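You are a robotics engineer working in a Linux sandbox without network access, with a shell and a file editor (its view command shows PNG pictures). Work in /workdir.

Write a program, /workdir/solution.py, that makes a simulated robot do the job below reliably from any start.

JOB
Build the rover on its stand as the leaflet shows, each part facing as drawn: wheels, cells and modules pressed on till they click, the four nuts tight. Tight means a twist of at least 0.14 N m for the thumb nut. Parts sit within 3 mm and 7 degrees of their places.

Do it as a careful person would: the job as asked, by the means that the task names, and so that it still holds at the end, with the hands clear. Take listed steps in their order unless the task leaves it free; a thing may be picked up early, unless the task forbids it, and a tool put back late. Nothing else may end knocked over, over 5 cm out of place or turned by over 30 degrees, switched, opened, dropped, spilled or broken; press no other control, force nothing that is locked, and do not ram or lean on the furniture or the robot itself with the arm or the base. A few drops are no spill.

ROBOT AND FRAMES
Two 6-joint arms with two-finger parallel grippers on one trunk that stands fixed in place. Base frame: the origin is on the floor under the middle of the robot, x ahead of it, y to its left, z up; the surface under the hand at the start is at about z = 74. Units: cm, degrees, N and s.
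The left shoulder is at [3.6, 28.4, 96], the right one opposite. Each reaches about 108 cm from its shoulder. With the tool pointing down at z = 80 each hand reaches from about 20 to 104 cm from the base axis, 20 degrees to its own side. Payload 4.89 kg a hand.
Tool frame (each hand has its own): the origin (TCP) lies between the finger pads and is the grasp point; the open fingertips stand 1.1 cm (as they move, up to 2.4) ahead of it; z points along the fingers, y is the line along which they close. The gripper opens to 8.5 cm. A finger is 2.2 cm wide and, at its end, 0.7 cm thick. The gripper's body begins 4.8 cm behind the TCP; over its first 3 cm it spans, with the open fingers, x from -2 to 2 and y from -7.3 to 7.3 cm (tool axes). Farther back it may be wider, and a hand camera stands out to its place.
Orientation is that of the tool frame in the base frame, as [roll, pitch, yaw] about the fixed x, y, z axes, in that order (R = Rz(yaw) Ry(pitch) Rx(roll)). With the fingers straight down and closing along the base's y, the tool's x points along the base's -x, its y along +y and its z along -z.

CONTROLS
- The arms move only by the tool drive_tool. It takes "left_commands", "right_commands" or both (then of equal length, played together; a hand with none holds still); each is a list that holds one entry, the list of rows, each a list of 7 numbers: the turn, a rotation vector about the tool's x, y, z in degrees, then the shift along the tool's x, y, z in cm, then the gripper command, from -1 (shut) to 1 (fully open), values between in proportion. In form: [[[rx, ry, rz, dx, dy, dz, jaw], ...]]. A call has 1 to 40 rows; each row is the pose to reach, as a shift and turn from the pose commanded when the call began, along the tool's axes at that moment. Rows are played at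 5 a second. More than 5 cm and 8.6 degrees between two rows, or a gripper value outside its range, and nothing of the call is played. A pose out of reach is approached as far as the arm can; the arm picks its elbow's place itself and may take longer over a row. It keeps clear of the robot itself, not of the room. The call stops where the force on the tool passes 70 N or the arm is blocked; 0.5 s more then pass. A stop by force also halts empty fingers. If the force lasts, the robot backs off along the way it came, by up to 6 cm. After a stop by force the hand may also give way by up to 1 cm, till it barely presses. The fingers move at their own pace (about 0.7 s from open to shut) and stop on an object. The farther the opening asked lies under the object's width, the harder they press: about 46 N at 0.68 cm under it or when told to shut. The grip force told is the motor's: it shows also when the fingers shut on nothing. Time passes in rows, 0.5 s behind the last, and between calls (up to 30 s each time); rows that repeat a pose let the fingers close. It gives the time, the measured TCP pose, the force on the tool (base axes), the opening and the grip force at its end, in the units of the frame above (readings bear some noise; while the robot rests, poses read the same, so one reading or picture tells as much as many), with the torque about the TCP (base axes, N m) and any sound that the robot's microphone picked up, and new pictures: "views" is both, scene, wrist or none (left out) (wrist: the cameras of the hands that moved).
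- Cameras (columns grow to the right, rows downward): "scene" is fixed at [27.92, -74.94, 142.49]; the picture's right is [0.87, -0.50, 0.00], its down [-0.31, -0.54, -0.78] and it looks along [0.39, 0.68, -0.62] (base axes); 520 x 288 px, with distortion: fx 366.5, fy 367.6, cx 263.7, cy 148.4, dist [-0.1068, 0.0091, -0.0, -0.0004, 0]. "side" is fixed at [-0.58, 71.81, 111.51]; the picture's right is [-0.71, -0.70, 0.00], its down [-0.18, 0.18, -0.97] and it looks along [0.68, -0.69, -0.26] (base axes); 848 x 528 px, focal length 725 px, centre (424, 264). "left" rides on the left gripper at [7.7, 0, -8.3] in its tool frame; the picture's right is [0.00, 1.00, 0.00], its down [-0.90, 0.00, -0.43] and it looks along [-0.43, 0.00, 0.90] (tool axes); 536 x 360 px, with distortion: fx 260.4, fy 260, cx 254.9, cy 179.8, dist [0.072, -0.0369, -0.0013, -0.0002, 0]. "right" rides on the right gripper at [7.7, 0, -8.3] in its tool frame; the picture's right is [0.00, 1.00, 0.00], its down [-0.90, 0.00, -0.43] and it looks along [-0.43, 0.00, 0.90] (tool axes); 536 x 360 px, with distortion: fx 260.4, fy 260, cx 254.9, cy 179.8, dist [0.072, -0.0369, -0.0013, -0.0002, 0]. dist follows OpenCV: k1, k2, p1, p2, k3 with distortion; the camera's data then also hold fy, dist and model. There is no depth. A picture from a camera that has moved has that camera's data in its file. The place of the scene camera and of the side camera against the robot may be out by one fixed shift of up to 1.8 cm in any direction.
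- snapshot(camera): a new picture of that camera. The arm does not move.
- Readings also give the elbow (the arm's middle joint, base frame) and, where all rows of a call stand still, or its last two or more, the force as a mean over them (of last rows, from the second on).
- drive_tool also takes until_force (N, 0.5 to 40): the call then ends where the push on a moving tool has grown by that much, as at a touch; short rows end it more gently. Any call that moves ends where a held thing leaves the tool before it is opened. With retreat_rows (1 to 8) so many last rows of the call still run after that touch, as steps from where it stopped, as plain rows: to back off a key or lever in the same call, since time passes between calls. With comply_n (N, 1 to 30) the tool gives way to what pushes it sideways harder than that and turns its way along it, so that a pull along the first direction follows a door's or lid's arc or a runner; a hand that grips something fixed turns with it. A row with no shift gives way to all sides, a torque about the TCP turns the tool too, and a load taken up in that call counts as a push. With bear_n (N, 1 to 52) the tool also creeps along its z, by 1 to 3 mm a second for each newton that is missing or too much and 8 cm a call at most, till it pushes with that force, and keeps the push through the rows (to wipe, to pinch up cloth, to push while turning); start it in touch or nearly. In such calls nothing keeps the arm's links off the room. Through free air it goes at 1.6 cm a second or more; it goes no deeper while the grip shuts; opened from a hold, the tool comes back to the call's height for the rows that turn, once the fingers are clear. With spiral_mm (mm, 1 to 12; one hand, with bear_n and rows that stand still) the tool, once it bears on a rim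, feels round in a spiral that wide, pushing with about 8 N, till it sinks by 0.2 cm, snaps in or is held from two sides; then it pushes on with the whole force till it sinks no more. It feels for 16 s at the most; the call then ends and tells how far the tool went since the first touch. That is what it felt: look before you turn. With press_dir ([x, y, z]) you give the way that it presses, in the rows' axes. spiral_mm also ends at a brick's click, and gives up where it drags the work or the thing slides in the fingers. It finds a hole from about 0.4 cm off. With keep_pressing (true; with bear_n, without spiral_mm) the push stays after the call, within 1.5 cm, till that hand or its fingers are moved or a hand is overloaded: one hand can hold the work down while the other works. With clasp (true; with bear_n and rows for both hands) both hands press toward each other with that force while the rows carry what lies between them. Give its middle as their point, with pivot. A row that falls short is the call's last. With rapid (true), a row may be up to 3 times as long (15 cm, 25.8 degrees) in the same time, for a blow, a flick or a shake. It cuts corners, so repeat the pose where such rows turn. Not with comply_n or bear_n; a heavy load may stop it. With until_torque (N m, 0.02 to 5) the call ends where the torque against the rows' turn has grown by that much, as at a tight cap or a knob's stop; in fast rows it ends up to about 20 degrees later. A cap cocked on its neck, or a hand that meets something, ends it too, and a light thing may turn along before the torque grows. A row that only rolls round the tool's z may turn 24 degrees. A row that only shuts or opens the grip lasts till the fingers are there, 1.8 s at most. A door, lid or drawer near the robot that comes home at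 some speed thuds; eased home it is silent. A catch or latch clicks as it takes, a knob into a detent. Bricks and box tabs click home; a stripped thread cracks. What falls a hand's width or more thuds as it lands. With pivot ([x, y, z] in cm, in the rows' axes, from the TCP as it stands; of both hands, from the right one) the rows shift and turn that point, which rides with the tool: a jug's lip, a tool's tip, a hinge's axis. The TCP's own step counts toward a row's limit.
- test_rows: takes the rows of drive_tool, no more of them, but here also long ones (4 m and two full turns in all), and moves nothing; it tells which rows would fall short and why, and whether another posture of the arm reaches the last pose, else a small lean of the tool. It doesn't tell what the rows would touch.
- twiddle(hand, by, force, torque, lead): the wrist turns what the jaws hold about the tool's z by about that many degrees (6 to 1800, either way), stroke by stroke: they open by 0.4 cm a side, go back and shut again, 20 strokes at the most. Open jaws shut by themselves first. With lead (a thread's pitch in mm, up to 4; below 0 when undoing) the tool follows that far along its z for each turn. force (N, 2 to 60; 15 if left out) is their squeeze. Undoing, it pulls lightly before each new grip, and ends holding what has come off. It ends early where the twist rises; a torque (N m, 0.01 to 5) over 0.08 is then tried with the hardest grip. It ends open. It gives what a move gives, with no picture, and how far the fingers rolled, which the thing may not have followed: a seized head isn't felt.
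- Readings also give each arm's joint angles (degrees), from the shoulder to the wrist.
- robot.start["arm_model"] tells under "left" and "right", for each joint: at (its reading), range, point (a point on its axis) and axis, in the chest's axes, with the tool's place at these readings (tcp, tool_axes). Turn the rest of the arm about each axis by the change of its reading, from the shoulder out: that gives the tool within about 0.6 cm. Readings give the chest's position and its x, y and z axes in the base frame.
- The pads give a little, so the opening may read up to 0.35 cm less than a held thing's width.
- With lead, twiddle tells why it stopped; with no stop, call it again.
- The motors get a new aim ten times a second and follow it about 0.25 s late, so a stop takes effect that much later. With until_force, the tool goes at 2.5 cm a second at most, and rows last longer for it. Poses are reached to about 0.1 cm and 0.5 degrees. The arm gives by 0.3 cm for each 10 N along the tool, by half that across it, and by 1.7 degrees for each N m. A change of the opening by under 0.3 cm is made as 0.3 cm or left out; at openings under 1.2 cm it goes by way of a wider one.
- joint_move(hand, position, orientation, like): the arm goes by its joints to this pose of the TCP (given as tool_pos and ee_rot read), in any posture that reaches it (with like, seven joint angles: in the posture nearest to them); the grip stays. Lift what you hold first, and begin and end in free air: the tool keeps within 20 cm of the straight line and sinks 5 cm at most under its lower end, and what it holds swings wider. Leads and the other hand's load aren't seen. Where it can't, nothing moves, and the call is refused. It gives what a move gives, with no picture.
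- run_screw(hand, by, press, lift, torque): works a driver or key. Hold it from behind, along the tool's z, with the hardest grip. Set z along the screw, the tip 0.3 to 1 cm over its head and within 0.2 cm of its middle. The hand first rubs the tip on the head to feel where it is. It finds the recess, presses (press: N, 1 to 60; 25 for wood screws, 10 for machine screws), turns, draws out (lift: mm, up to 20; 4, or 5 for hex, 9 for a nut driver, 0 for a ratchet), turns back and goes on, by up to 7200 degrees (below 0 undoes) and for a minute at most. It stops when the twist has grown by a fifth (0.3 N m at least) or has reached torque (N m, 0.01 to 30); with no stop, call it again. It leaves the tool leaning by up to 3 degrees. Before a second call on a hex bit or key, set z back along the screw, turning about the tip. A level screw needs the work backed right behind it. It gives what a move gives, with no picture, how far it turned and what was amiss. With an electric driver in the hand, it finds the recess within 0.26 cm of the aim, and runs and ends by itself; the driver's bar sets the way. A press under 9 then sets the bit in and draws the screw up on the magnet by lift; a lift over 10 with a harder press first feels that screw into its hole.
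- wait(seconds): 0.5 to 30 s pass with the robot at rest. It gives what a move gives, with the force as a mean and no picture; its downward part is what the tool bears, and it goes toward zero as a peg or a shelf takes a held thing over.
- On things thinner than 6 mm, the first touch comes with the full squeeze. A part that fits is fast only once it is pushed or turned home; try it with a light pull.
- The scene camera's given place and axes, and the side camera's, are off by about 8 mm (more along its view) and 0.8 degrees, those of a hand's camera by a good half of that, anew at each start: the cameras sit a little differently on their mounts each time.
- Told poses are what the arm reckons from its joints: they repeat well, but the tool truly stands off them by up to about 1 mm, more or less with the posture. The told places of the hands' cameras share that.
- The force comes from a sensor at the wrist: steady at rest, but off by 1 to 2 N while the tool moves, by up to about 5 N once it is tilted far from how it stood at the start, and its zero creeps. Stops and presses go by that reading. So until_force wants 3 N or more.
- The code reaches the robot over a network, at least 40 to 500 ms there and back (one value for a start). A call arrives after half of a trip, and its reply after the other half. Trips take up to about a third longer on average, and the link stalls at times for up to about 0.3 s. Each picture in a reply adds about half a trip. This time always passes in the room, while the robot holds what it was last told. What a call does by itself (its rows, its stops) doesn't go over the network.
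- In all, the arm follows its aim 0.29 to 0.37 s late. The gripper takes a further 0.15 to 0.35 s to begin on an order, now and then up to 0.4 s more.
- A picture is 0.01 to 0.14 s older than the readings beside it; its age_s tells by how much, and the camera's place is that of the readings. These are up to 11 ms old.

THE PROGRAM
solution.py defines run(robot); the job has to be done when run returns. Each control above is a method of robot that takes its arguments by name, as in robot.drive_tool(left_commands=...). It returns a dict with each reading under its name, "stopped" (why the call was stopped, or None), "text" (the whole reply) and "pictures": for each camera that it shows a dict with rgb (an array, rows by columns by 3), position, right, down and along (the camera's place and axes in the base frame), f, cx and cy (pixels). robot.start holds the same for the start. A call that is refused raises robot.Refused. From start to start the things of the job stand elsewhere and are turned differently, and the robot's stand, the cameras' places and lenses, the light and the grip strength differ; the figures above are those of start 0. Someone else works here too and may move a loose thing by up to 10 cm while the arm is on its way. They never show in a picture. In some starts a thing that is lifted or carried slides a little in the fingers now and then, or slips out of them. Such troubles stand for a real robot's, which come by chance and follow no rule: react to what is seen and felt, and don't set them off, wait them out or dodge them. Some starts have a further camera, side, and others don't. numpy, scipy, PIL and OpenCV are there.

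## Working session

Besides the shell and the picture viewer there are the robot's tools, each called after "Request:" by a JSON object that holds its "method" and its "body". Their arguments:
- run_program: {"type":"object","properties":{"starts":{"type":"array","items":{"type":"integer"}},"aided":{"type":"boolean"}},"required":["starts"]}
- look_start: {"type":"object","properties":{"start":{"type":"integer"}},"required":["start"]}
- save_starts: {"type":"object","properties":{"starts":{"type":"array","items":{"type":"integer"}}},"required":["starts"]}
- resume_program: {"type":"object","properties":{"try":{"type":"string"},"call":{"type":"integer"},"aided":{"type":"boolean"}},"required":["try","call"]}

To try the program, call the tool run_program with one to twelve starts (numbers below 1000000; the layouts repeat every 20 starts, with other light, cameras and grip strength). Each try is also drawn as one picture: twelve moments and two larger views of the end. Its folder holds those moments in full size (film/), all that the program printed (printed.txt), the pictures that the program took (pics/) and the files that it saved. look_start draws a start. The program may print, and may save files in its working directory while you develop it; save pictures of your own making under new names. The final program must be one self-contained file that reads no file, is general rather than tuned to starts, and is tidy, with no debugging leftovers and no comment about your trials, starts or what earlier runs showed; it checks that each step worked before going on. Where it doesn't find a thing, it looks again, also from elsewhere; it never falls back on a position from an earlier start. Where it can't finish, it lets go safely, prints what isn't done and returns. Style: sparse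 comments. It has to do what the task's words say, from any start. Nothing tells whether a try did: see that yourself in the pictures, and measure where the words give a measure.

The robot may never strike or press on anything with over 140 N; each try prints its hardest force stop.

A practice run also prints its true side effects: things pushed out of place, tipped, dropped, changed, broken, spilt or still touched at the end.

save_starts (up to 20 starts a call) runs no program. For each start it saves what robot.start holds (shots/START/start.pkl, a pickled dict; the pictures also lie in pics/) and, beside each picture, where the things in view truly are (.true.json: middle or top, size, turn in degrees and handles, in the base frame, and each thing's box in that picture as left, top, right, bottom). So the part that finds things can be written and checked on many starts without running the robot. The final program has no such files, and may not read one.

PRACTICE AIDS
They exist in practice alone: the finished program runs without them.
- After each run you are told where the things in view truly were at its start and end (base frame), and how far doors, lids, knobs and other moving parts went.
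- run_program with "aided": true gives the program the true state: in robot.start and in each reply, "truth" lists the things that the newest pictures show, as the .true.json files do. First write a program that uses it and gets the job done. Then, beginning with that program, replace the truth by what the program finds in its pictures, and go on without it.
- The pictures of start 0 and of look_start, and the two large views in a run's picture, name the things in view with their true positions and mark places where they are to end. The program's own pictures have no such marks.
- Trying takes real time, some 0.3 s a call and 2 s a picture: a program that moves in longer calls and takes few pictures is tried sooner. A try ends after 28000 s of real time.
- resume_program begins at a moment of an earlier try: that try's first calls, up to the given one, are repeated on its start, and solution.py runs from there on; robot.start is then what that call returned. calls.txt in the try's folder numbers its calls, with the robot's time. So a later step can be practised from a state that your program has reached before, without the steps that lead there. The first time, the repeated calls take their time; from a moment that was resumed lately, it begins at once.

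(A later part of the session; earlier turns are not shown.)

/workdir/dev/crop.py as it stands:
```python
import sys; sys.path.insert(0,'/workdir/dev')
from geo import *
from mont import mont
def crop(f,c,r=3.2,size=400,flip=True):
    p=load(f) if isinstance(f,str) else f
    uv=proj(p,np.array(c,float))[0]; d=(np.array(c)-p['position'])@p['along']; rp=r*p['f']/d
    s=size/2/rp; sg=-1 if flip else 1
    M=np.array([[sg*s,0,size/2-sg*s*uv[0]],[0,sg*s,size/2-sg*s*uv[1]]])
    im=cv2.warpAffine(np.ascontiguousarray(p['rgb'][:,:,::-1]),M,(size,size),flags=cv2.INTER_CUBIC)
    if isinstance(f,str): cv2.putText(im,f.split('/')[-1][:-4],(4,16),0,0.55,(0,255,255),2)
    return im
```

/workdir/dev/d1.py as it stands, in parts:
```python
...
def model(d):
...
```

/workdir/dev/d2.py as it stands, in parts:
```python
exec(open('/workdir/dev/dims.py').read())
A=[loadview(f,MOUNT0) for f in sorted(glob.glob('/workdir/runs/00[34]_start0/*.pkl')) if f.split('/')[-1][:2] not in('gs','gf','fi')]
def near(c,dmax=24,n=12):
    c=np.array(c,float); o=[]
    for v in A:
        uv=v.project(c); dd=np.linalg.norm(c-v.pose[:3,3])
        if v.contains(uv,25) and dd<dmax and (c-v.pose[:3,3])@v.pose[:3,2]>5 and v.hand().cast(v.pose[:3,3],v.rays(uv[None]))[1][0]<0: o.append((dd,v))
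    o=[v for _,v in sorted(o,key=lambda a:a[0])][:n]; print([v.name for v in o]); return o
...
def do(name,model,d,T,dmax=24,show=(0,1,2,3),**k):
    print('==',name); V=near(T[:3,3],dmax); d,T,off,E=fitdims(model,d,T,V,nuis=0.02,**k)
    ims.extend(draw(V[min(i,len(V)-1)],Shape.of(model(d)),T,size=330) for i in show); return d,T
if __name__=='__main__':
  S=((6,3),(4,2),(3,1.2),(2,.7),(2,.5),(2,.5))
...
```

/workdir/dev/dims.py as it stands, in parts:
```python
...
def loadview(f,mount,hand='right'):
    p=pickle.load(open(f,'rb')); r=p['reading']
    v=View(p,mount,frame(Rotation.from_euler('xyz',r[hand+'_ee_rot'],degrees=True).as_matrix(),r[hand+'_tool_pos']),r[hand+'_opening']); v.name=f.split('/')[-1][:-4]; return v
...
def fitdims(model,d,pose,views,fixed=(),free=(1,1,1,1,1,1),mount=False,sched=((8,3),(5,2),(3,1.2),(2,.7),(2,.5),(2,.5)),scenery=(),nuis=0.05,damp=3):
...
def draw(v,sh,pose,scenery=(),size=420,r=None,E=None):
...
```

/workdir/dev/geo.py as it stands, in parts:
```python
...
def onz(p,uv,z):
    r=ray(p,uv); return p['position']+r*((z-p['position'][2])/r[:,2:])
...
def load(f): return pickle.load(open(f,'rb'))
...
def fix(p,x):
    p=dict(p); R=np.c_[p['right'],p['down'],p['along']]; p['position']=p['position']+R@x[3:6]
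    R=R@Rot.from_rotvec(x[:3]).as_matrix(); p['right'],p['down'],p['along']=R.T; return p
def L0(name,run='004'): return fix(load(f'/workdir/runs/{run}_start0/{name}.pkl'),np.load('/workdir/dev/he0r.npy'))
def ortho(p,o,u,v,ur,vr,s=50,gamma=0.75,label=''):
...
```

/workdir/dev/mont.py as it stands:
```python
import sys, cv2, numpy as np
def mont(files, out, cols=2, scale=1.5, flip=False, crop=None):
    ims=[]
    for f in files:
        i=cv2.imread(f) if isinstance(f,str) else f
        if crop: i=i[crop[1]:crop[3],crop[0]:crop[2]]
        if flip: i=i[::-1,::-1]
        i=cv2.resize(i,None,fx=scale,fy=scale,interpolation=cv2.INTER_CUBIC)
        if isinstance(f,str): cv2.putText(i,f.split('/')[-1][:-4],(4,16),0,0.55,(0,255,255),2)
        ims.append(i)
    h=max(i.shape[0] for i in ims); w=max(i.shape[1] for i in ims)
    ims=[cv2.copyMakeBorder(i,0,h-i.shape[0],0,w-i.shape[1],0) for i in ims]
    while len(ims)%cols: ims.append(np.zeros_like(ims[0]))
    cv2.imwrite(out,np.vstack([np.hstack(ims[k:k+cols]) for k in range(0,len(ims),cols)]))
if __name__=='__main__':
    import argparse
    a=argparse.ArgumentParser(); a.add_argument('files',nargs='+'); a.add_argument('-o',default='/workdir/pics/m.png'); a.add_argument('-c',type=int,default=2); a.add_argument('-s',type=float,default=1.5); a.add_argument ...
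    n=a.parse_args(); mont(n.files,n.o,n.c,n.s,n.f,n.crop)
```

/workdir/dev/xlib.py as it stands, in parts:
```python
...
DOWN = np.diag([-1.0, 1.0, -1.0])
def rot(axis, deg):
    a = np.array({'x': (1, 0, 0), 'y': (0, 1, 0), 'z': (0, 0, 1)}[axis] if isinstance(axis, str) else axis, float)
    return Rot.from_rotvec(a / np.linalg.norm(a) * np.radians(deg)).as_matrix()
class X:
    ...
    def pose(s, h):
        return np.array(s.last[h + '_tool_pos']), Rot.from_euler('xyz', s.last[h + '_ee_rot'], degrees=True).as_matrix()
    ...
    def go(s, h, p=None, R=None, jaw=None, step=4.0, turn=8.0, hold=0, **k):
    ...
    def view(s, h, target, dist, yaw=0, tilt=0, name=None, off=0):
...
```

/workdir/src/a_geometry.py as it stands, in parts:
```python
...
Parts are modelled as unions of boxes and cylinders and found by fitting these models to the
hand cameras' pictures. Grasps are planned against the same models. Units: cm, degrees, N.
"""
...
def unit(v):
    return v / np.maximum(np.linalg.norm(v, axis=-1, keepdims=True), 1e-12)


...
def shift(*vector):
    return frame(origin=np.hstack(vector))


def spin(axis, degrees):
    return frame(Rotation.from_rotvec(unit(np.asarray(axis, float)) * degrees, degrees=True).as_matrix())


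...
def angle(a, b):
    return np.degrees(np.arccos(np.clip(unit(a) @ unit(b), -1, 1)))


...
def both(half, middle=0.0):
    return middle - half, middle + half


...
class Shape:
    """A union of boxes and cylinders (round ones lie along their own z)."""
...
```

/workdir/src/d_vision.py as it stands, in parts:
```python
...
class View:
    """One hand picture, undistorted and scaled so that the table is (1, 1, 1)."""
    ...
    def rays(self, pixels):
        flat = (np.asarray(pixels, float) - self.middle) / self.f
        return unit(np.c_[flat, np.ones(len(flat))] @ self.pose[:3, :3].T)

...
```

View /workdir/pics/m.png

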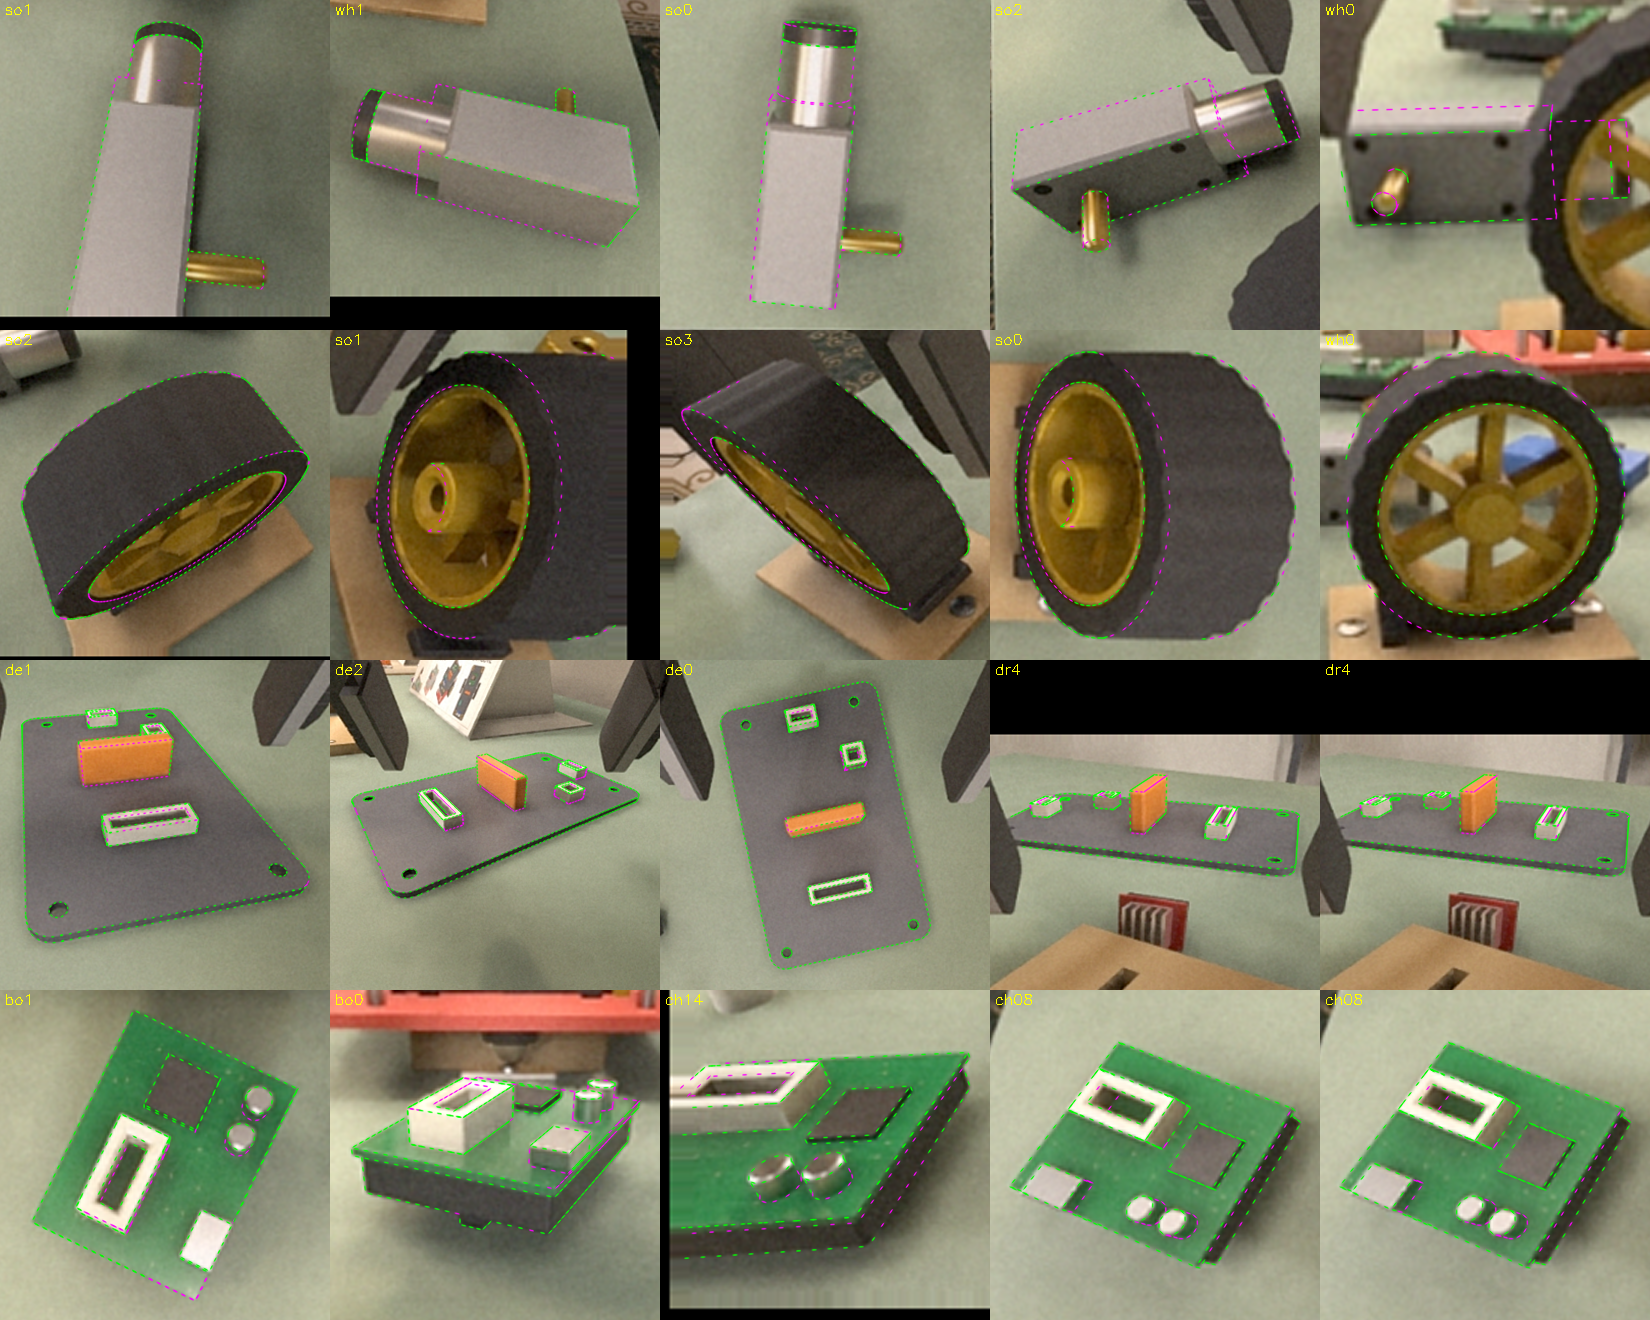

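```bash
cd /workdir; python3 - <<'E'
import sys; sys.path.insert(0,'/workdir/dev')
from geo import *
from mont import mont
a=ortho(L0('so0','003'),(61,-8,75.6),(1,0,0),(0,1,0),(-3,4),(-3,4),60,label='so0 (61,-8) z75.6')
b=ortho(L0('dr0','003'),(79,-21,75),(1,0,0),(0,1,0),(-11,3),(-6,3),46,label='dr0 (79,-21) z75')
c=ortho(L0('ho0'),(70,8,75.2),(1,0,0),(0,1,0),(-8,11),(-34,-10),20,label='ho0 z75.2')
p=fix(load('runs/002_start0/top.pkl'),np.zeros(6))
d=ortho(p,(70,8,74.3),(1,0,0),(0,1,0),(-20,8),(8,28),20,label='left top z74.3')
e=ortho(L0('ch02'),(70,8,74.3),(1,0,0),(0,1,0),(-20,8),(8,28),20,label='ch02 z74.3')
f=ortho(L0('wh0','003'),(56.2,-16.4,74),(1,0,0),(0,0,1),(-8,5),(-2,7),45,label='wh0')
mont([a,b,c,d,e,f],'/workdir/pics/m.png',3,1)
E
```

```text
(no output)
```

View /workdir/pics/m.png

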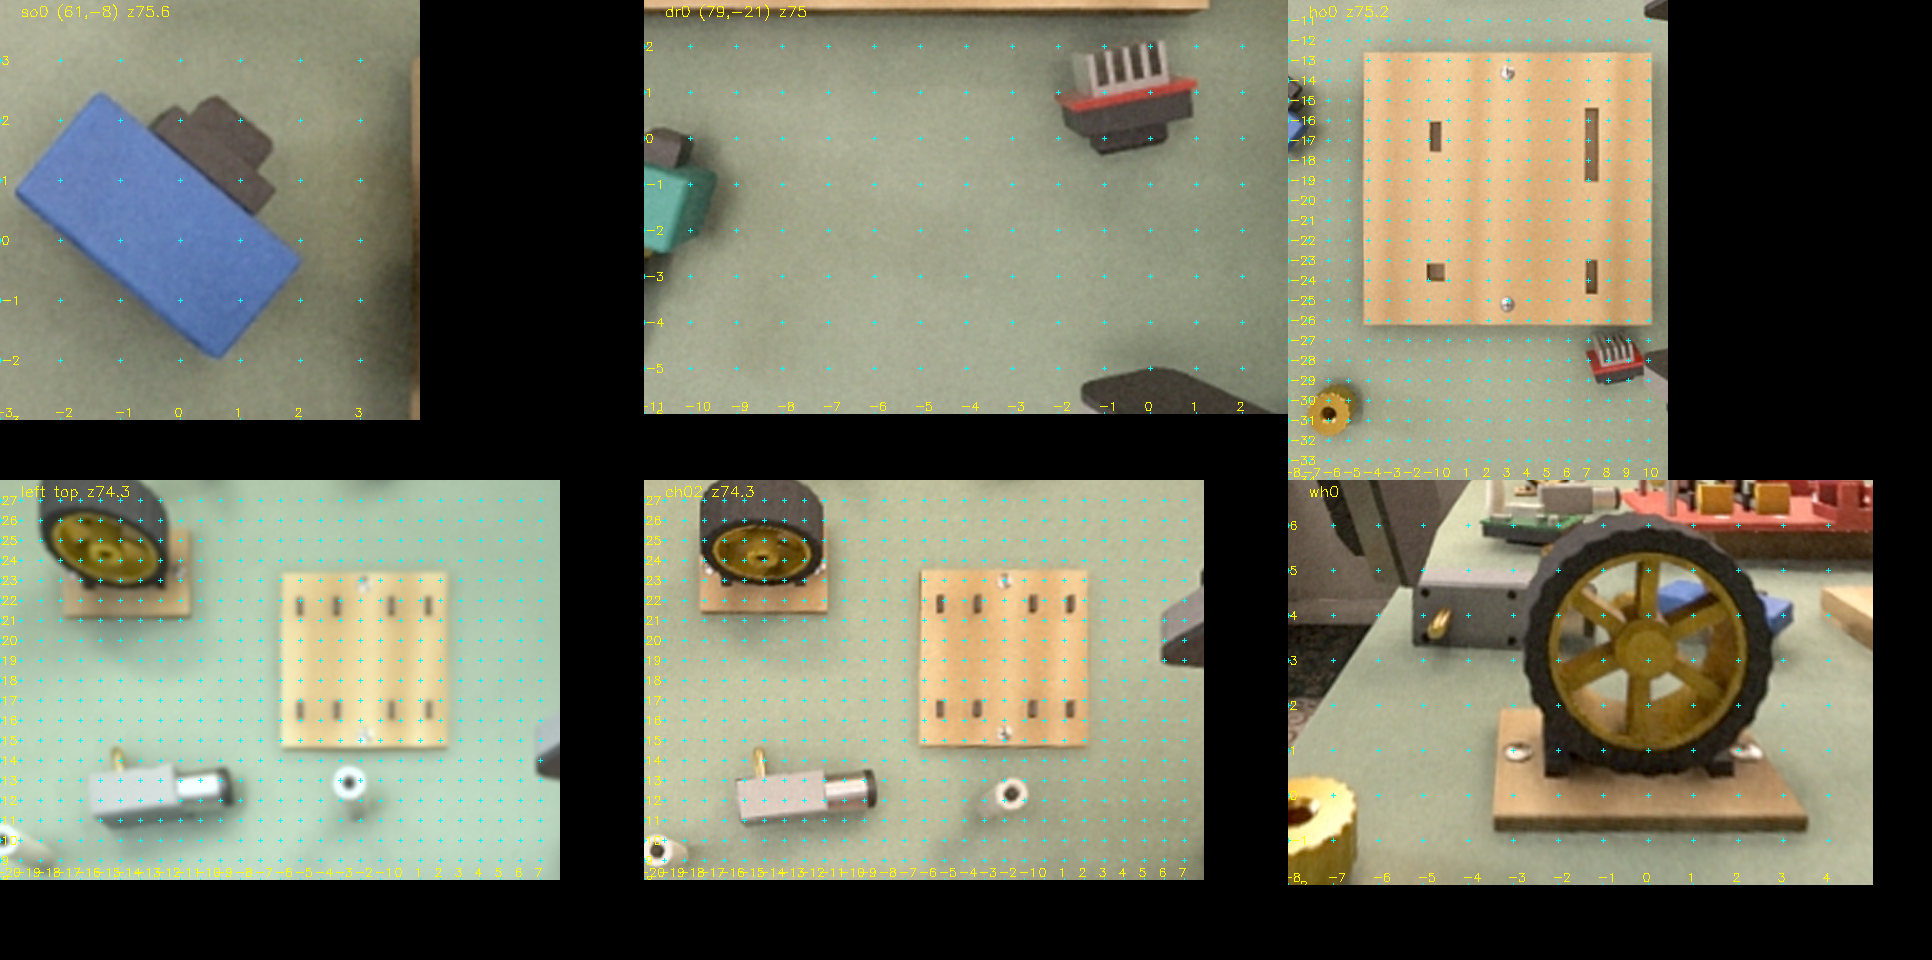

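```bash
cd /workdir; cat > dev/e4.py <<'E'
def run(robot):
    x = X(robot)
    def orbit(h,nm,c,lst):
        for k,(yaw,tilt,d) in enumerate(lst):
            x.go(h,x.pose(h)[0]*[1,1,0]+[0,0,93])
            x.go(h,[c[0],c[1],93],rot('z',yaw)@DOWN)
            x.view(h, c, d, yaw, tilt, nm+str(k), off=8)
    orbit('right','ra',(67.7,-22.3,75),((0,0,15),(0,45,16),(85,55,15),(-70,40,16)))
    orbit('right','so',(61,-7.8,75),((110,62,17),(-60,62,17),(140,55,17)))
    orbit('right','nu',(53.4,-29,74.6),((0,0,15),(0,65,14),(70,45,14)))
    orbit('right','sp',(51.5,17.1,76),((0,15,15),(0,60,15),(70,40,15)))
    x.go('right',[55,-30,100],DOWN)
    orbit('left','ce',(69.9,39.4,75),((0,0,14),(50,55,14),(-40,50,14)))
E
cat dev/xlib.py dev/e4.py > solution.py
```

```text
(no output)
```

Request:
{"method": "resume_program", "body": {"try": "003_start0", "call": 84}}

```text
start 0: the program ran to its end; ended at 253 s after 65 calls; force stops 0; side effects: none; picture: runs/005_start0/film.png
truly, at the start (base frame, cm): rover motor middle [58.1, 20.7, 75.2], turned 15.0 degrees; rover motor middle [52.8, -8.2, 75.2], turned 167.0 degrees; deck spacer middle [60.0, 37.2, 75.8], turned -160.0 degrees; deck spacer middle [51.5, 17.1, 75.8], turned -116.0 degrees; deck spacer middle [67.5, 19.6, 75.8], turned 91.0 degrees; deck spacer middle [78.8, 17.1, 75.8], turned 75.0 degrees; rover deck middle [85.9, -32.7, 75.4], turned 103.0 degrees; rover wheel middle [56.2, 31.4, 77.2], turned 0.0 degrees; rover wheel middle [56.2, -15.4, 77.2], turned 180.0 degrees; rover cell middle [69.9, 39.4, 74.9], turned -122.0 degrees; rover cell middle [87.5, 38.0, 74.9], turned 92.0 degrees; thumb nut middle [49.3, -19.0, 74.6], turned 22.0 degrees; thumb nut middle [64.1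, -22.8, 74.6], turned -64.0 degrees; thumb nut middle [55.7, 1.8, 74.6], turned -54.0 degrees; thumb nut middle [53.4, -29.0, 74.6], turned -16.0 degrees; control board middle [54.2, 8.2, 75.2], turned -25.0 degrees
truly, at the end (base frame, cm): rover motor middle [58.1, 20.7, 75.2], turned 15.0 degrees; rover motor middle [52.8, -8.2, 75.2], turned 167.0 degrees; deck spacer middle [60.0, 37.2, 75.8], turned -160.0 degrees; deck spacer middle [51.5, 17.1, 75.8], turned -116.0 degrees; deck spacer middle [67.5, 19.6, 75.8], turned 91.0 degrees; deck spacer middle [78.8, 17.1, 75.8], turned 75.0 degrees; rover deck middle [85.9, -32.7, 75.4], turned 103.0 degrees; rover wheel middle [56.2, 31.4, 77.2], turned 0.0 degrees; rover wheel middle [56.2, -15.4, 77.2], turned 180.0 degrees; rover cell middle [69.9, 39.4, 74.9], turned -122.0 degrees; rover cell middle [87.5, 38.0, 74.9], turned 92.0 degrees; thumb nut middle [49.3, -19.0, 74.6], turned 22.0 degrees; thumb nut middle [64.1, -22.8, 74.6], turned -64.0 degrees; thumb nut middle [55.7, 1.8, 74.6], turned -54.0 degrees; thumb nut middle [53.4, -29.0, 74.6], turned -16.0 degrees; control board middle [54.2, 8.2, 75.2], turned -25.0 degrees
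ra0 err [-0.03 -0.01  0.03] t 140.1
ra1 err [-0.04 -0.06  0.09] t 145.8
ra2 err [ 0.01 -0.04  0.01] t 153.0
ra3 err [-0.05  0.01 -0.01] t 161.8
so0 err [0.07 0.03 0.03] t 171.5
so1 err [-0.03  0.05  0.03] t 181.0
so2 err [-1.72  1.93  9.64] t 187.4
nu0 err [ 0.01  0.08 -0.05] t 195.7
nu1 err [0.05 0.05 0.03] t 201.8
nu2 err [-0.06  0.03  0.06] t 208.9
sp0 err [ 0.03  0.05 -0.06] t 216.4
sp1 err [ 0.03 -0.03  0.03] t 221.9
sp2 err [-0.05 -0.09 -0.03] t 228.7
ce0 err [-0.04 -0.04  0.04] t 238.7
ce1 err [-0.04 -0.04  0.01] t 245.3
ce2 err [0.01 0.   0.04] t 252.6
```

```bash
cd /workdir; cat > dev/d3.py <<'E'
src=open('/workdir/dev/d2.py').read().replace("00[34]_start0/*.pkl'))","00[345]_start0/*.pkl'))").replace("not in('gs','gf','fi')","not in('gs','gf','fi','ce')")
exec(src[:src.index("if __name__")])
S=((6,3),(4,2),(3,1.2),(2,.7),(2,.5),(2,.5))
do('motor',lambda d:box('grey',(-3.3,d.b1),both(d.hw),both(d.hh))+rod('steel',d.cr,(d.b1,d.c1),0,0)+rod('black',d.cr,(d.c1,d.c2),0,0)+rod('brass',d.sr,d.sx,(d.hw,d.s1),0),
   dict(b1=.9,hw=1,hh=1.2,cr=.95,c1=2.9,c2=3.3,sr=.27,sx=-2.1,s1=2.6),shift(52.81,-7.33,75.2)@spin(Z,-5)@spin(X,180),sched=S,show=(0,1,2))
do('nut',lambda d:rod('brass',d.r,0,0,(0,d.h))+rod('black',d.ri,0,0,(d.h-.01,d.h+.01)),dict(r=1.1,h=1.3,ri=.35),shift(53.4,-29,74),sched=S,free=(0,0,0,1,1,1),show=(0,1,2))
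do('sonar',lambda d:box('blue',(d.b0,d.b1),both(d.hw),(d.z0,d.z1))+box('black',both(d.ux),both(d.uy),(0,d.z0))+box('black',both(d.px),both(d.py),(-d.ph,0))+rod('steel',d.r,(d.e,d.b0),d.ey,d.ez)+rod('steel',d.r,(d.e,d.b0),-d.ey,d.ez),
   dict(b0=-.1,b1=.5,hw=2.2,z0=.55,z1=2.7,ux=.5,uy=1.1,px=.25,py=.7,ph=.6,r=.8,e=-1.2,ey=1.2,ez=1.6),shift(61.65,-6.5,75.2)@spin(Z,50)@spin(Y,-90),sched=S,show=(0,1,2,3,4,5))
def driver(d):
    return box('red',both(d.hx),both(d.hy),(d.z0,d.z1))+box('black',both(d.ux),both(d.uy),(0,d.z0))+box('black',both(d.px),both(d.py),(-d.ph,0))+box('grey',both(d.sx),both(d.sy),(d.z1,d.z2))
do('driver',driver,dict(hx=1.0,hy=1.4,z0=.6,z1=.76,ux=.9,uy=1.3,px=.25,py=.8,ph=.6,sx=.7,sy=.85,z2=1.75),shift(78.55,-20.7,75)@spin(Z,98)@spin(Y,90),sched=S,show=(0,1,2,3,4,5))
A=[loadview(f,MOUNT0) for f in sorted(glob.glob('/workdir/runs/005_start0/ra*.pkl'))]
do('radio',lambda d:box('teal',both(d.hx),both(d.hy),(0,d.z1))+box('black',both(d.px),both(d.py),(-d.ph,0))+rod('brass',d.br,0,0,(d.z1,d.z2))+rod('black',d.ar,0,0,(d.z2,d.z3)),
   dict(hx=1,hy=1,z1=1.5,px=.4,py=.4,ph=.6,br=.3,z2=1.8,ar=.22,z3=4.3),shift(68.5,-21.6,75)@spin(Z,-105)@spin(Y,90),sched=((14,6),(10,4))+S,show=(0,1,2,3))
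A=[loadview(f,MOUNT0) for f in sorted(glob.glob('/workdir/runs/005_start0/sp*.pkl'))]
do('spacer',lambda d:rod('white',d.r,0,0,(0,d.h))+rod('black',d.ri,0,0,(d.h-.01,d.h+.01)),dict(r=.7,h=3.6,ri=.35),shift(51.5,17.1,74),sched=S,free=(0,0,0,1,1,1),show=(0,1))
mont(ims,'/workdir/pics/m.png',6,0.85)
E
time python3 dev/d3.py
```

```text
== motor
['so1', 'wh1', 'so0', 'so2', 'so1', 'so0', 'wh0']
pose [52.807 -7.328 75.177] [179.9    -0.168  -5.083] n 1100 w 0.44 med 0.28
b1=0.911(11) hw=1.008(4) hh=1.061(9) cr=0.927(8) c1=2.814(11) c2=3.217(14) sr=0.258(5) sx=-2.112(12) s1=2.520(21)
== nut
['nu1', 'nu2', 'nu0']
pose [ 53.324 -28.925  74.33 ] [-0. -0.  0.] n 173 w 0.51 med 0.28
r=1.070(8) h=0.936(30) ri=0.410(13)
== sonar
['wh1', 'so0', 'so1', 'so1', 'so3', 'so2', 'so0', 'so4']
pose [61.705 -6.441 75.177] [-157.606  -89.453 -152.366] n 1105 w 0.61 med 0.17
b0=-0.112(20) b1=0.569(17) hw=2.185(6) z0=0.612(11) z1=2.780(12) ux=0.574(15) uy=1.086(11) px=0.222(18) py=0.703(15) ph=0.670(16) r=0.859(30) e=-1.368(57) ey=0.998(31) ez=1.706(31)
== driver
['dr0', 'dr4', 'dr1', 'dr2', 'de1', 'ho2', 'ra3', 'ra2', 'ra4']
pose [ 78.524 -20.656  74.772] [-2.319 81.735 98.592] n 1042 w 0.46 med 0.29
hx=0.894(11) hy=1.288(10) z0=0.613(10) z1=0.785(10) ux=0.780(11) uy=1.187(11) px=0.241(17) py=0.786(18) ph=0.534(19) sx=0.710(15) sy=0.812(10) z2=1.688(15)
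== radio
['ra0', 'ra2', 'ra3', 'ra1']
pose [ 68.356 -21.576  74.954] [ 80.856  88.877 -26.309] n 420 w 0.52 med 0.24
hx=0.924(17) hy=0.975(8) z1=1.567(16) px=0.397(42) py=0.380(19) ph=0.675(24) br=0.307(25) z2=2.012(19) ar=0.279(8) z3=4.416(35)
== spacer
['sp1', 'sp2', 'sp0']
pose [51.426 17.136 73.967] [-0.  0.  0.] n 136 w 0.5 med 0.25
r=0.683(9) h=3.569(46) ri=0.329(14)
real	0m1.911s
user	0m1.976s
sys	0m0.258s
```

View /workdir/pics/m.png

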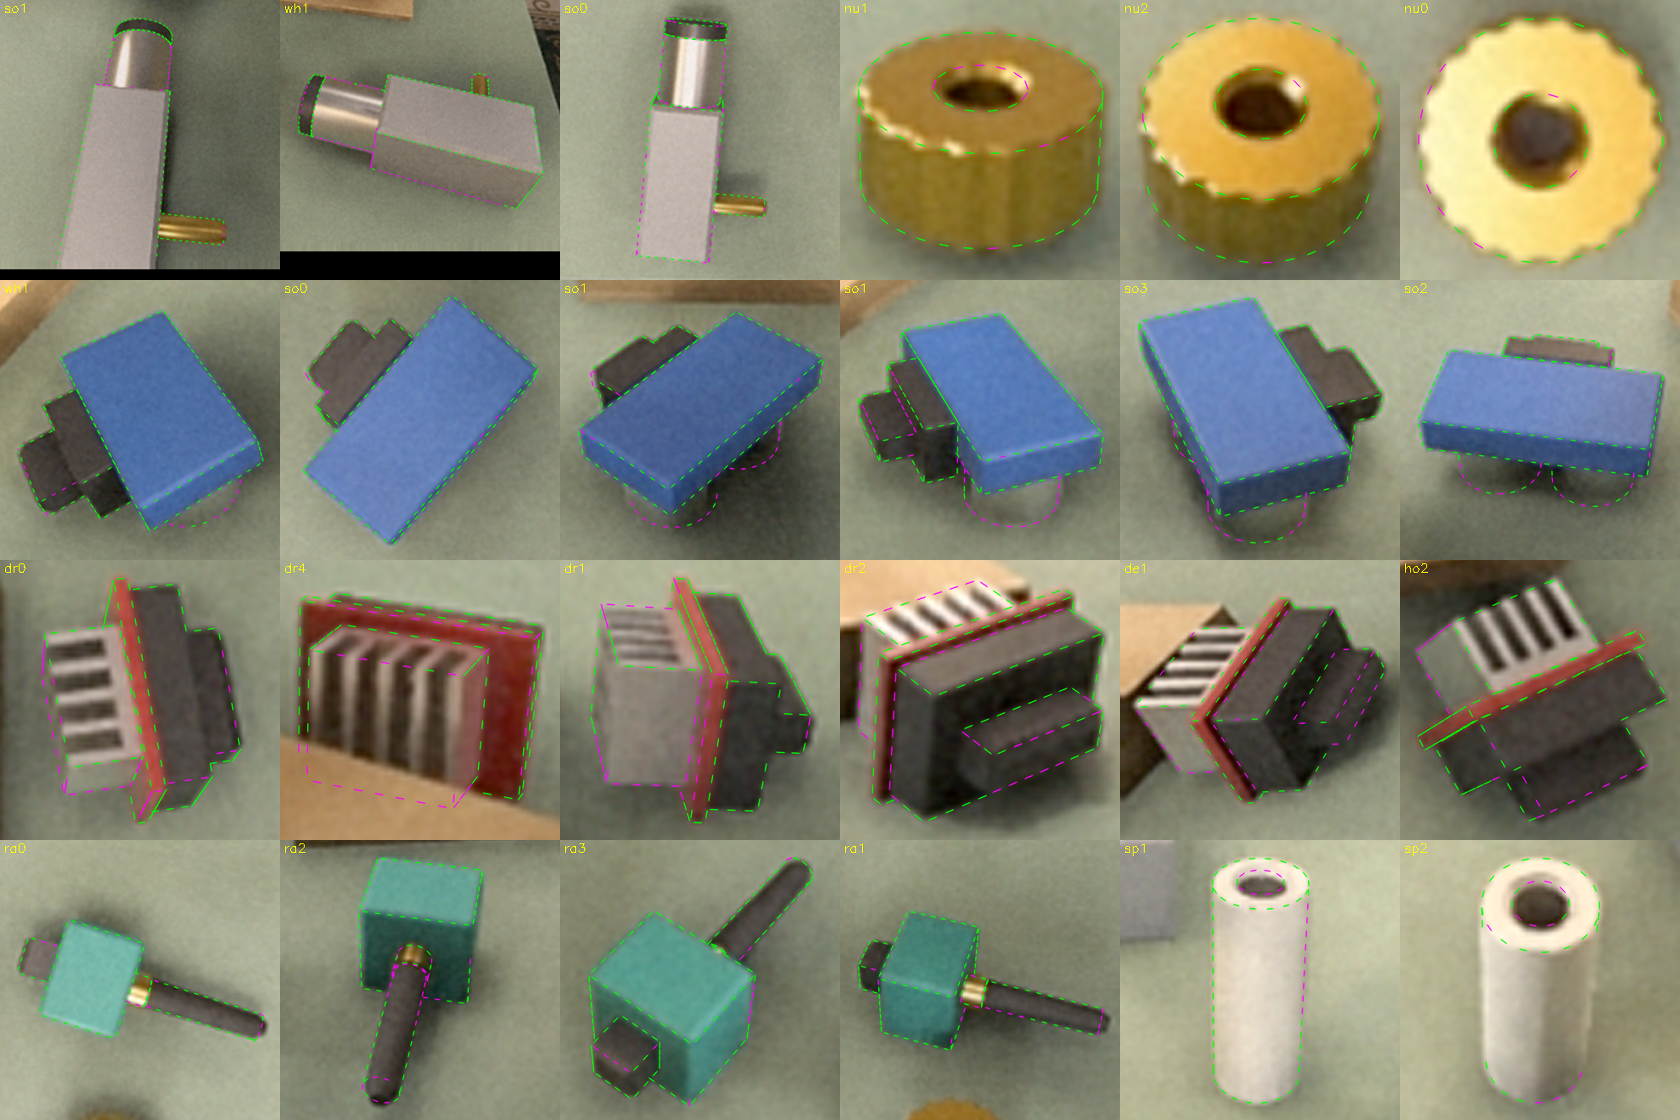

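```bash
cd /workdir; python3 - <<'E'
import sys; sys.path.insert(0,'/workdir/dev')
from geo import *
from mont import mont
def T(p):
    r=p['reading']; return np.array(r['left_tool_pos']),Rot.from_euler('xyz',r['left_ee_rot'],degrees=True).as_matrix(),r['left_opening']
ims=[]
for n in('gf0','gf2'):
    p=L0(n); t,R,w=T(p); print(w)
    ims.append(ortho(p,t-1.1*R[:,0],R[:,1],-R[:,2],(-1,9),(-3.5,14),44,0.5,label=n))
p=L0('gs1'); t,R,w=T(p)
ims.append(ortho(p,t,R[:,0],-R[:,2],(-8,12),(-3.5,18),36,0.5,label='gs1'))
mont(ims,'/workdir/pics/m.png',3,1)
p=L0('gs3'); t,R,w=T(p)
a=ortho(p,t,R[:,0],-R[:,2],(-10,22),(-4,34),14,0.6,label='gs3')
p=load('runs/002_start0/l0.pkl')
print(onz(p,[(535-230/1.541,359-470/1.541),(535-725/1.541,359-437/1.541)],74))
p=L0('de2','003')
b=ortho(p,(95,-11,74),(1,0,0),(0,0,1),(-12,18),(-2,14),18,label='de2')
mont([a,b],'/workdir/pics/m2.png',2,1)
E
cat > dev/d4.py <<'E'
src=open('/workdir/dev/d2.py').read().replace("00[34]_start0/*.pkl'))","00[345]_start0/*.pkl'))").replace("not in('gs','gf','fi')","not in('gs','gf','fi','ce')")
exec(src[:src.index("if __name__")])
S=((6,3),(4,2),(3,1.2),(2,.7),(2,.5),(2,.5))
C=shift(69.954,8.091,73.95)
def F(name,model,d,c,dmax,**k):
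    print('==',name); V=near(c,dmax); d,T,off,E=fitdims(model,d,C,V,nuis=0.02,free=(0,)*6,sched=S,**k); ims.extend(draw(V[i],Shape.of(model(d)),T,size=330) for i in (0,1))
F('holder',lambda d:box('wood',(d.x0,d.x1),(d.y0,d.y1),(0,d.h))+sum([box('black',both(a,x),both(b,y),(d.h-.01,d.h+.01)) for a,b,x,y in((.35,1.85,d.ax,d.ay),(.45,.45,d.bx,d.by),(.3,.75,d.cx,d.cy),(.3,.85,d.dx,d.dy))],[]),
  dict(x0=-4.2,x1=10.2,y0=-26.2,y1=-12.6,h=1.2,ax=7.2,ay=-17.2,bx=-.6,by=-23.6,cx=-.6,cy=-16.8,dx=7.2,dy=-23.8),(73,-11,75),28)
F('rack',lambda d:box('wood',(d.x0,d.x1),(d.y0,d.y1),(0,d.h))+sum([box('black',both(d.a,x+k*d.s),both(d.b,y),(d.h,d.h2)) for x in(d.xa,d.xb) for k in(-1,1) for y in(d.ya,d.yb)],[]),
  dict(x0=-6.2,x1=2.2,y0=14.7,y1=23.5,h=.3,a=.15,b=.4,s=.9,xa=-4.3,xb=.3,ya=16.5,yb=21.7,h2=.6),(68,27,74),38)
F('chock',lambda d:box('wood',(d.x0,d.x1),(d.y0,d.y1),(0,d.h))+sum([box('black',(-13.8+k*d.a,-13.8+k*d.b),(d.ya,d.yb),(d.h,d.h2)) for k in(-1,1)],[]),
  dict(x0=-17,x1=-10.6,y0=-25.5,y1=-21.5,h=.4,a=1.6,b=2.1,ya=-24.3,yb=-22.7,h2=1.2),(56.2,-15.4,74.4),24,scenery=[Shape.of(rod('black',2.8,56.15,both(1,-15.44),77.2))])
mont(ims,'/workdir/pics/m3.png',6,0.85)
E
python3 dev/d4.py
```

```text
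2.09
8.5
[[ 85.11632689  24.51513426  74.        ]
 [ 88.30004062 -18.02296076  74.        ]]
== holder
['dr4', 'so3', 'dr1', 'dr0', 'ra0', 'ho2', 'so2', 'ho0', 'ho1', 'ra1', 'ra2', 'so1']
pose [69.954  8.091 73.95 ] [-0. -0. -0.] n 1975 w 0.76 med 0.12
x0=-4.198(7) x1=10.242(12) y0=-26.313(7) y1=-12.678(11) h=1.206(7) ax=7.228(11) ay=-17.296(15) bx=-0.594(10) by=-23.704(10) cx=-0.587(12) cy=-16.889(16) dx=7.212(13) dy=-23.908(15)
== rack
['ch13', 'ch08', 'ch03', 'ch04', 'ch09', 'sp1', 'bo0', 'ch07', 'ch11', 'ch02', 'ch14', 'ch10']
pose [69.954  8.091 73.95 ] [ 0.  0. -0.] n 2322 w 0.64 med 0.17
x0=-6.184(9) x1=2.199(11) y0=14.679(11) y1=23.470(20) h=0.352(11) a=0.170(4) b=0.372(9) s=0.928(4) xa=-4.289(9) xb=0.327(10) ya=16.479(17) yb=21.712(21) h2=0.691(15)
== chock
['so2', 'so1', 'so0', 'so3', 'so0', 'wh0', 'wh1', 'nu0', 'nu1', 'so1', 'ra2']
pose [69.954  8.091 73.95 ] [-0.  0. -0.] n 721 w 0.39 med 0.41
x0=-17.206(11) x1=-10.839(12) y0=-25.689(10) y1=-21.327(12) h=0.381(11) a=1.750(23) b=1.870(18) ya=-24.496(19) yb=-22.557(22) h2=0.857(33)
```

View /workdir/pics/m.png

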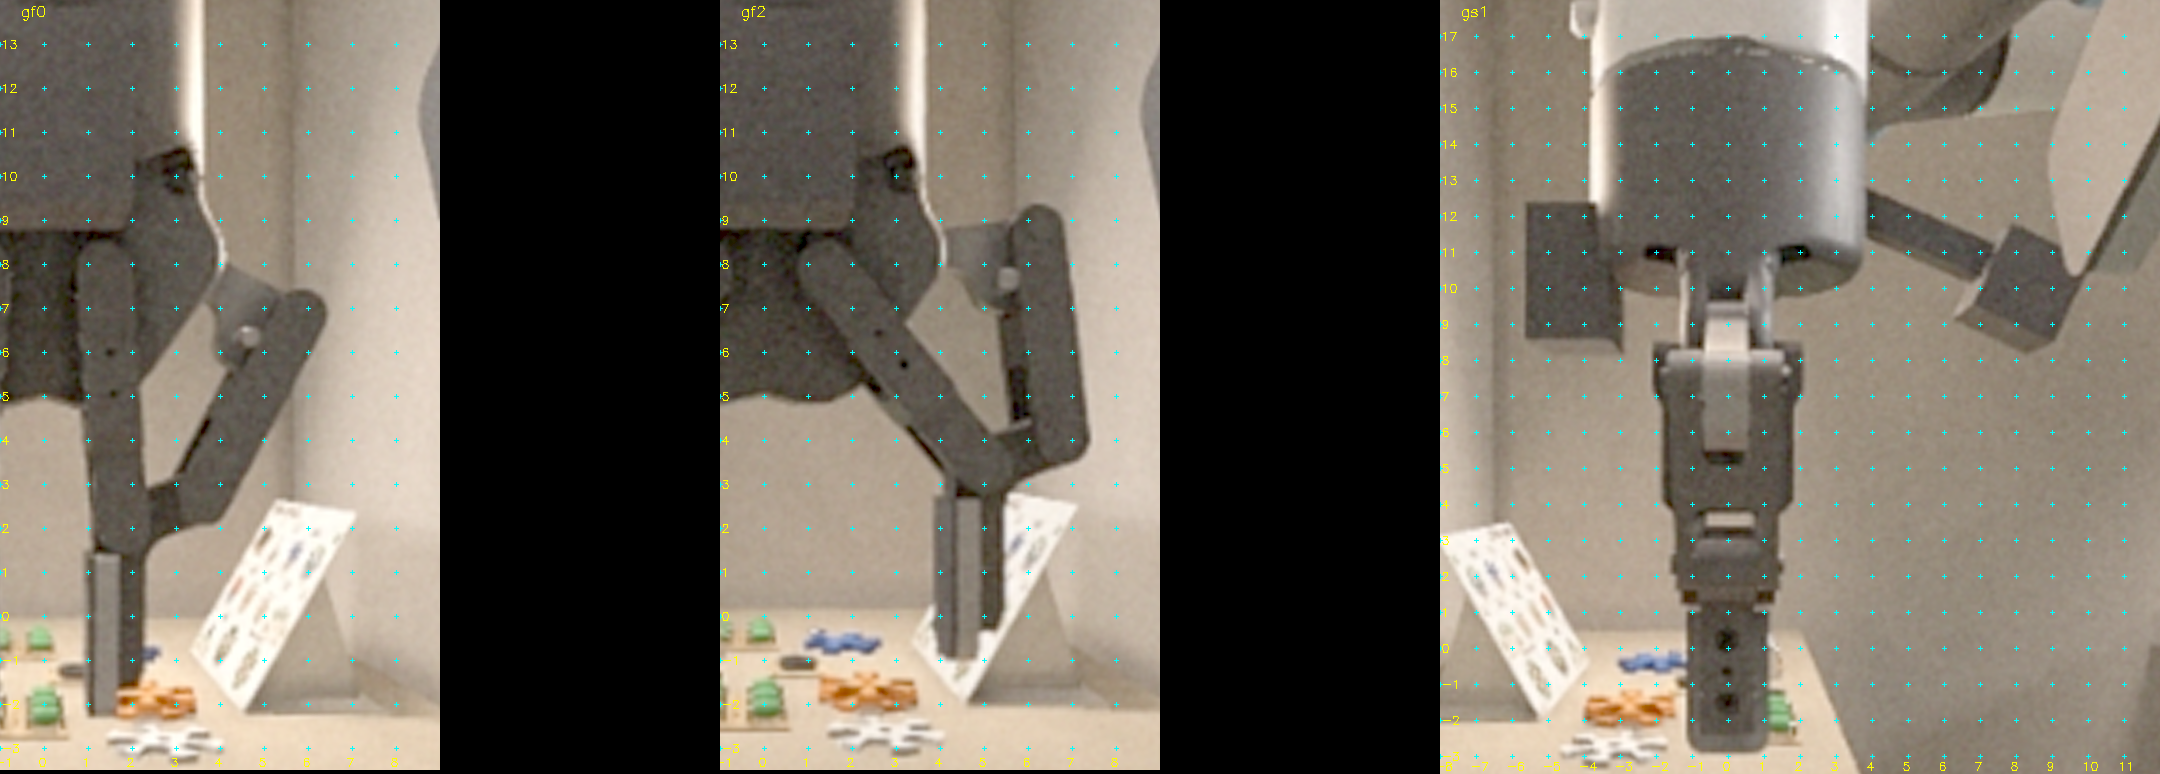

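View /workdir/pics/m2.png

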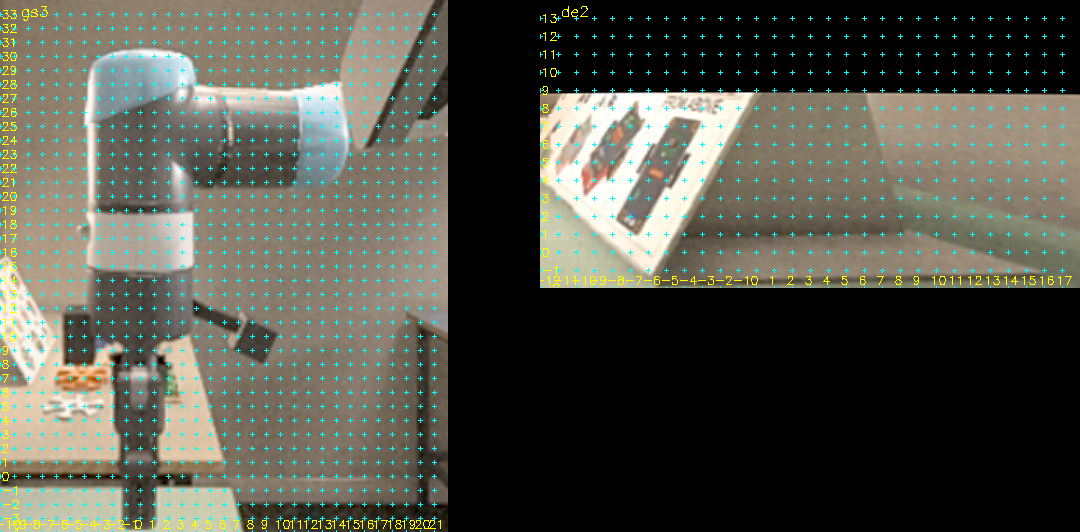

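View /workdir/pics/m3.png

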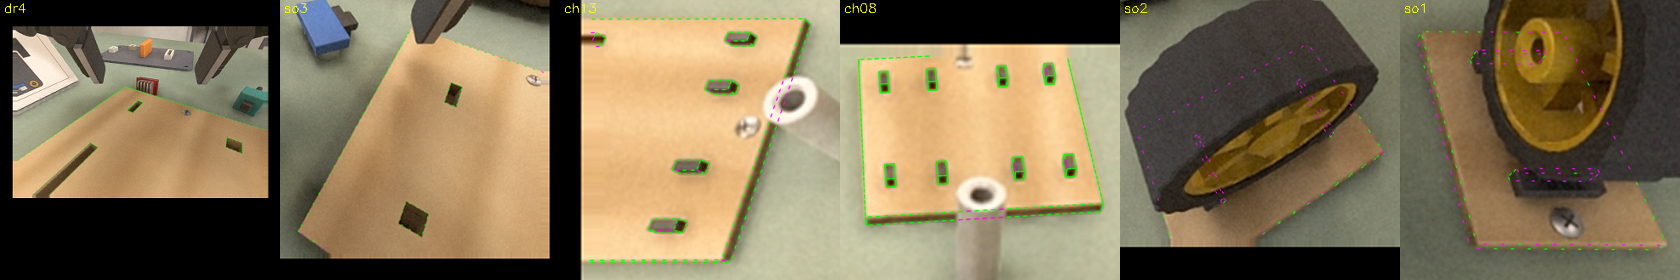

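```bash
cd /workdir; cat > dev/d5.py <<'E'
src=open('/workdir/dev/d2.py').read().replace("00[34]_start0/*.pkl'))","00[345]_start0/*.pkl'))").replace("not in('gs','gf','fi')","not in('fi','ce')")
exec(src[:src.index("if __name__")])
import json
p=pickle.load(open('/workdir/shots/0/start.pkl','rb'))['pictures']['side']
v=View(p,np.eye(4),np.eye(4),8); r=v.rays([(232,356),(429,290),(158,158),(367,139)]); e=v.pose[:3,3]
a,b=[e+q*(74-e[2])/q[2] for q in r[:2]]; print(a,b,np.linalg.norm(a-b)); u=unit(a-b)
for q,c in zip(r[2:],(a,b)): t=e+q*((c-e)@u)/(q@u); print(t,np.linalg.norm(t-c),angle(t-c,Z))
V=[v for v in A if v.name in('gs3','gf3','de2','ch04','ch14','ch06','le1','le3','le4','ho1','ho0','ch03','ch13','ch12')]
T=shift(86.9,5.3,74)@spin(Z,4)@spin(Y,32)
d,T,off,E=fitdims(lambda d:box('white',(0,.15),both(d.w),(0,d.h)),dict(w=18.5,h=27),T,V,sched=((25,12),(15,6),(8,3),(4,2),(2,1)),nuis=.02,damp=.3)
mont([draw(v,Shape.of(box('white',(0,.15),both(d.w),(0,d.h))),T,size=300) for v in V[:12]],'/workdir/pics/m.png',6,1)
V=[loadview(f,np.eye(4),'left') for f in sorted(glob.glob('/workdir/runs/005_start0/ce*.pkl'))]
from crop import crop
mont([crop(f,(69.9,39.4,74.9),4.2,350) for f in sorted(glob.glob('/workdir/runs/005_start0/ce*.pkl'))],'/workdir/pics/m2.png',3,1)
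E
python3 dev/d5.py
```

```text
[82.647 24.192 74.   ] [ 84.885 -16.743  74.   ] 40.99559455483884
[97.401 24.999 99.739] 29.67861164241953 29.859931507598642
[ 99.792 -15.927  99.602] 29.63660005609613 30.246316489971697
pose [85.783  4.926 74.515] [ 0.063 28.507  4.088] n 1313 w 0.7 med 0.17
w=18.500(20) h=26.898(35)
```

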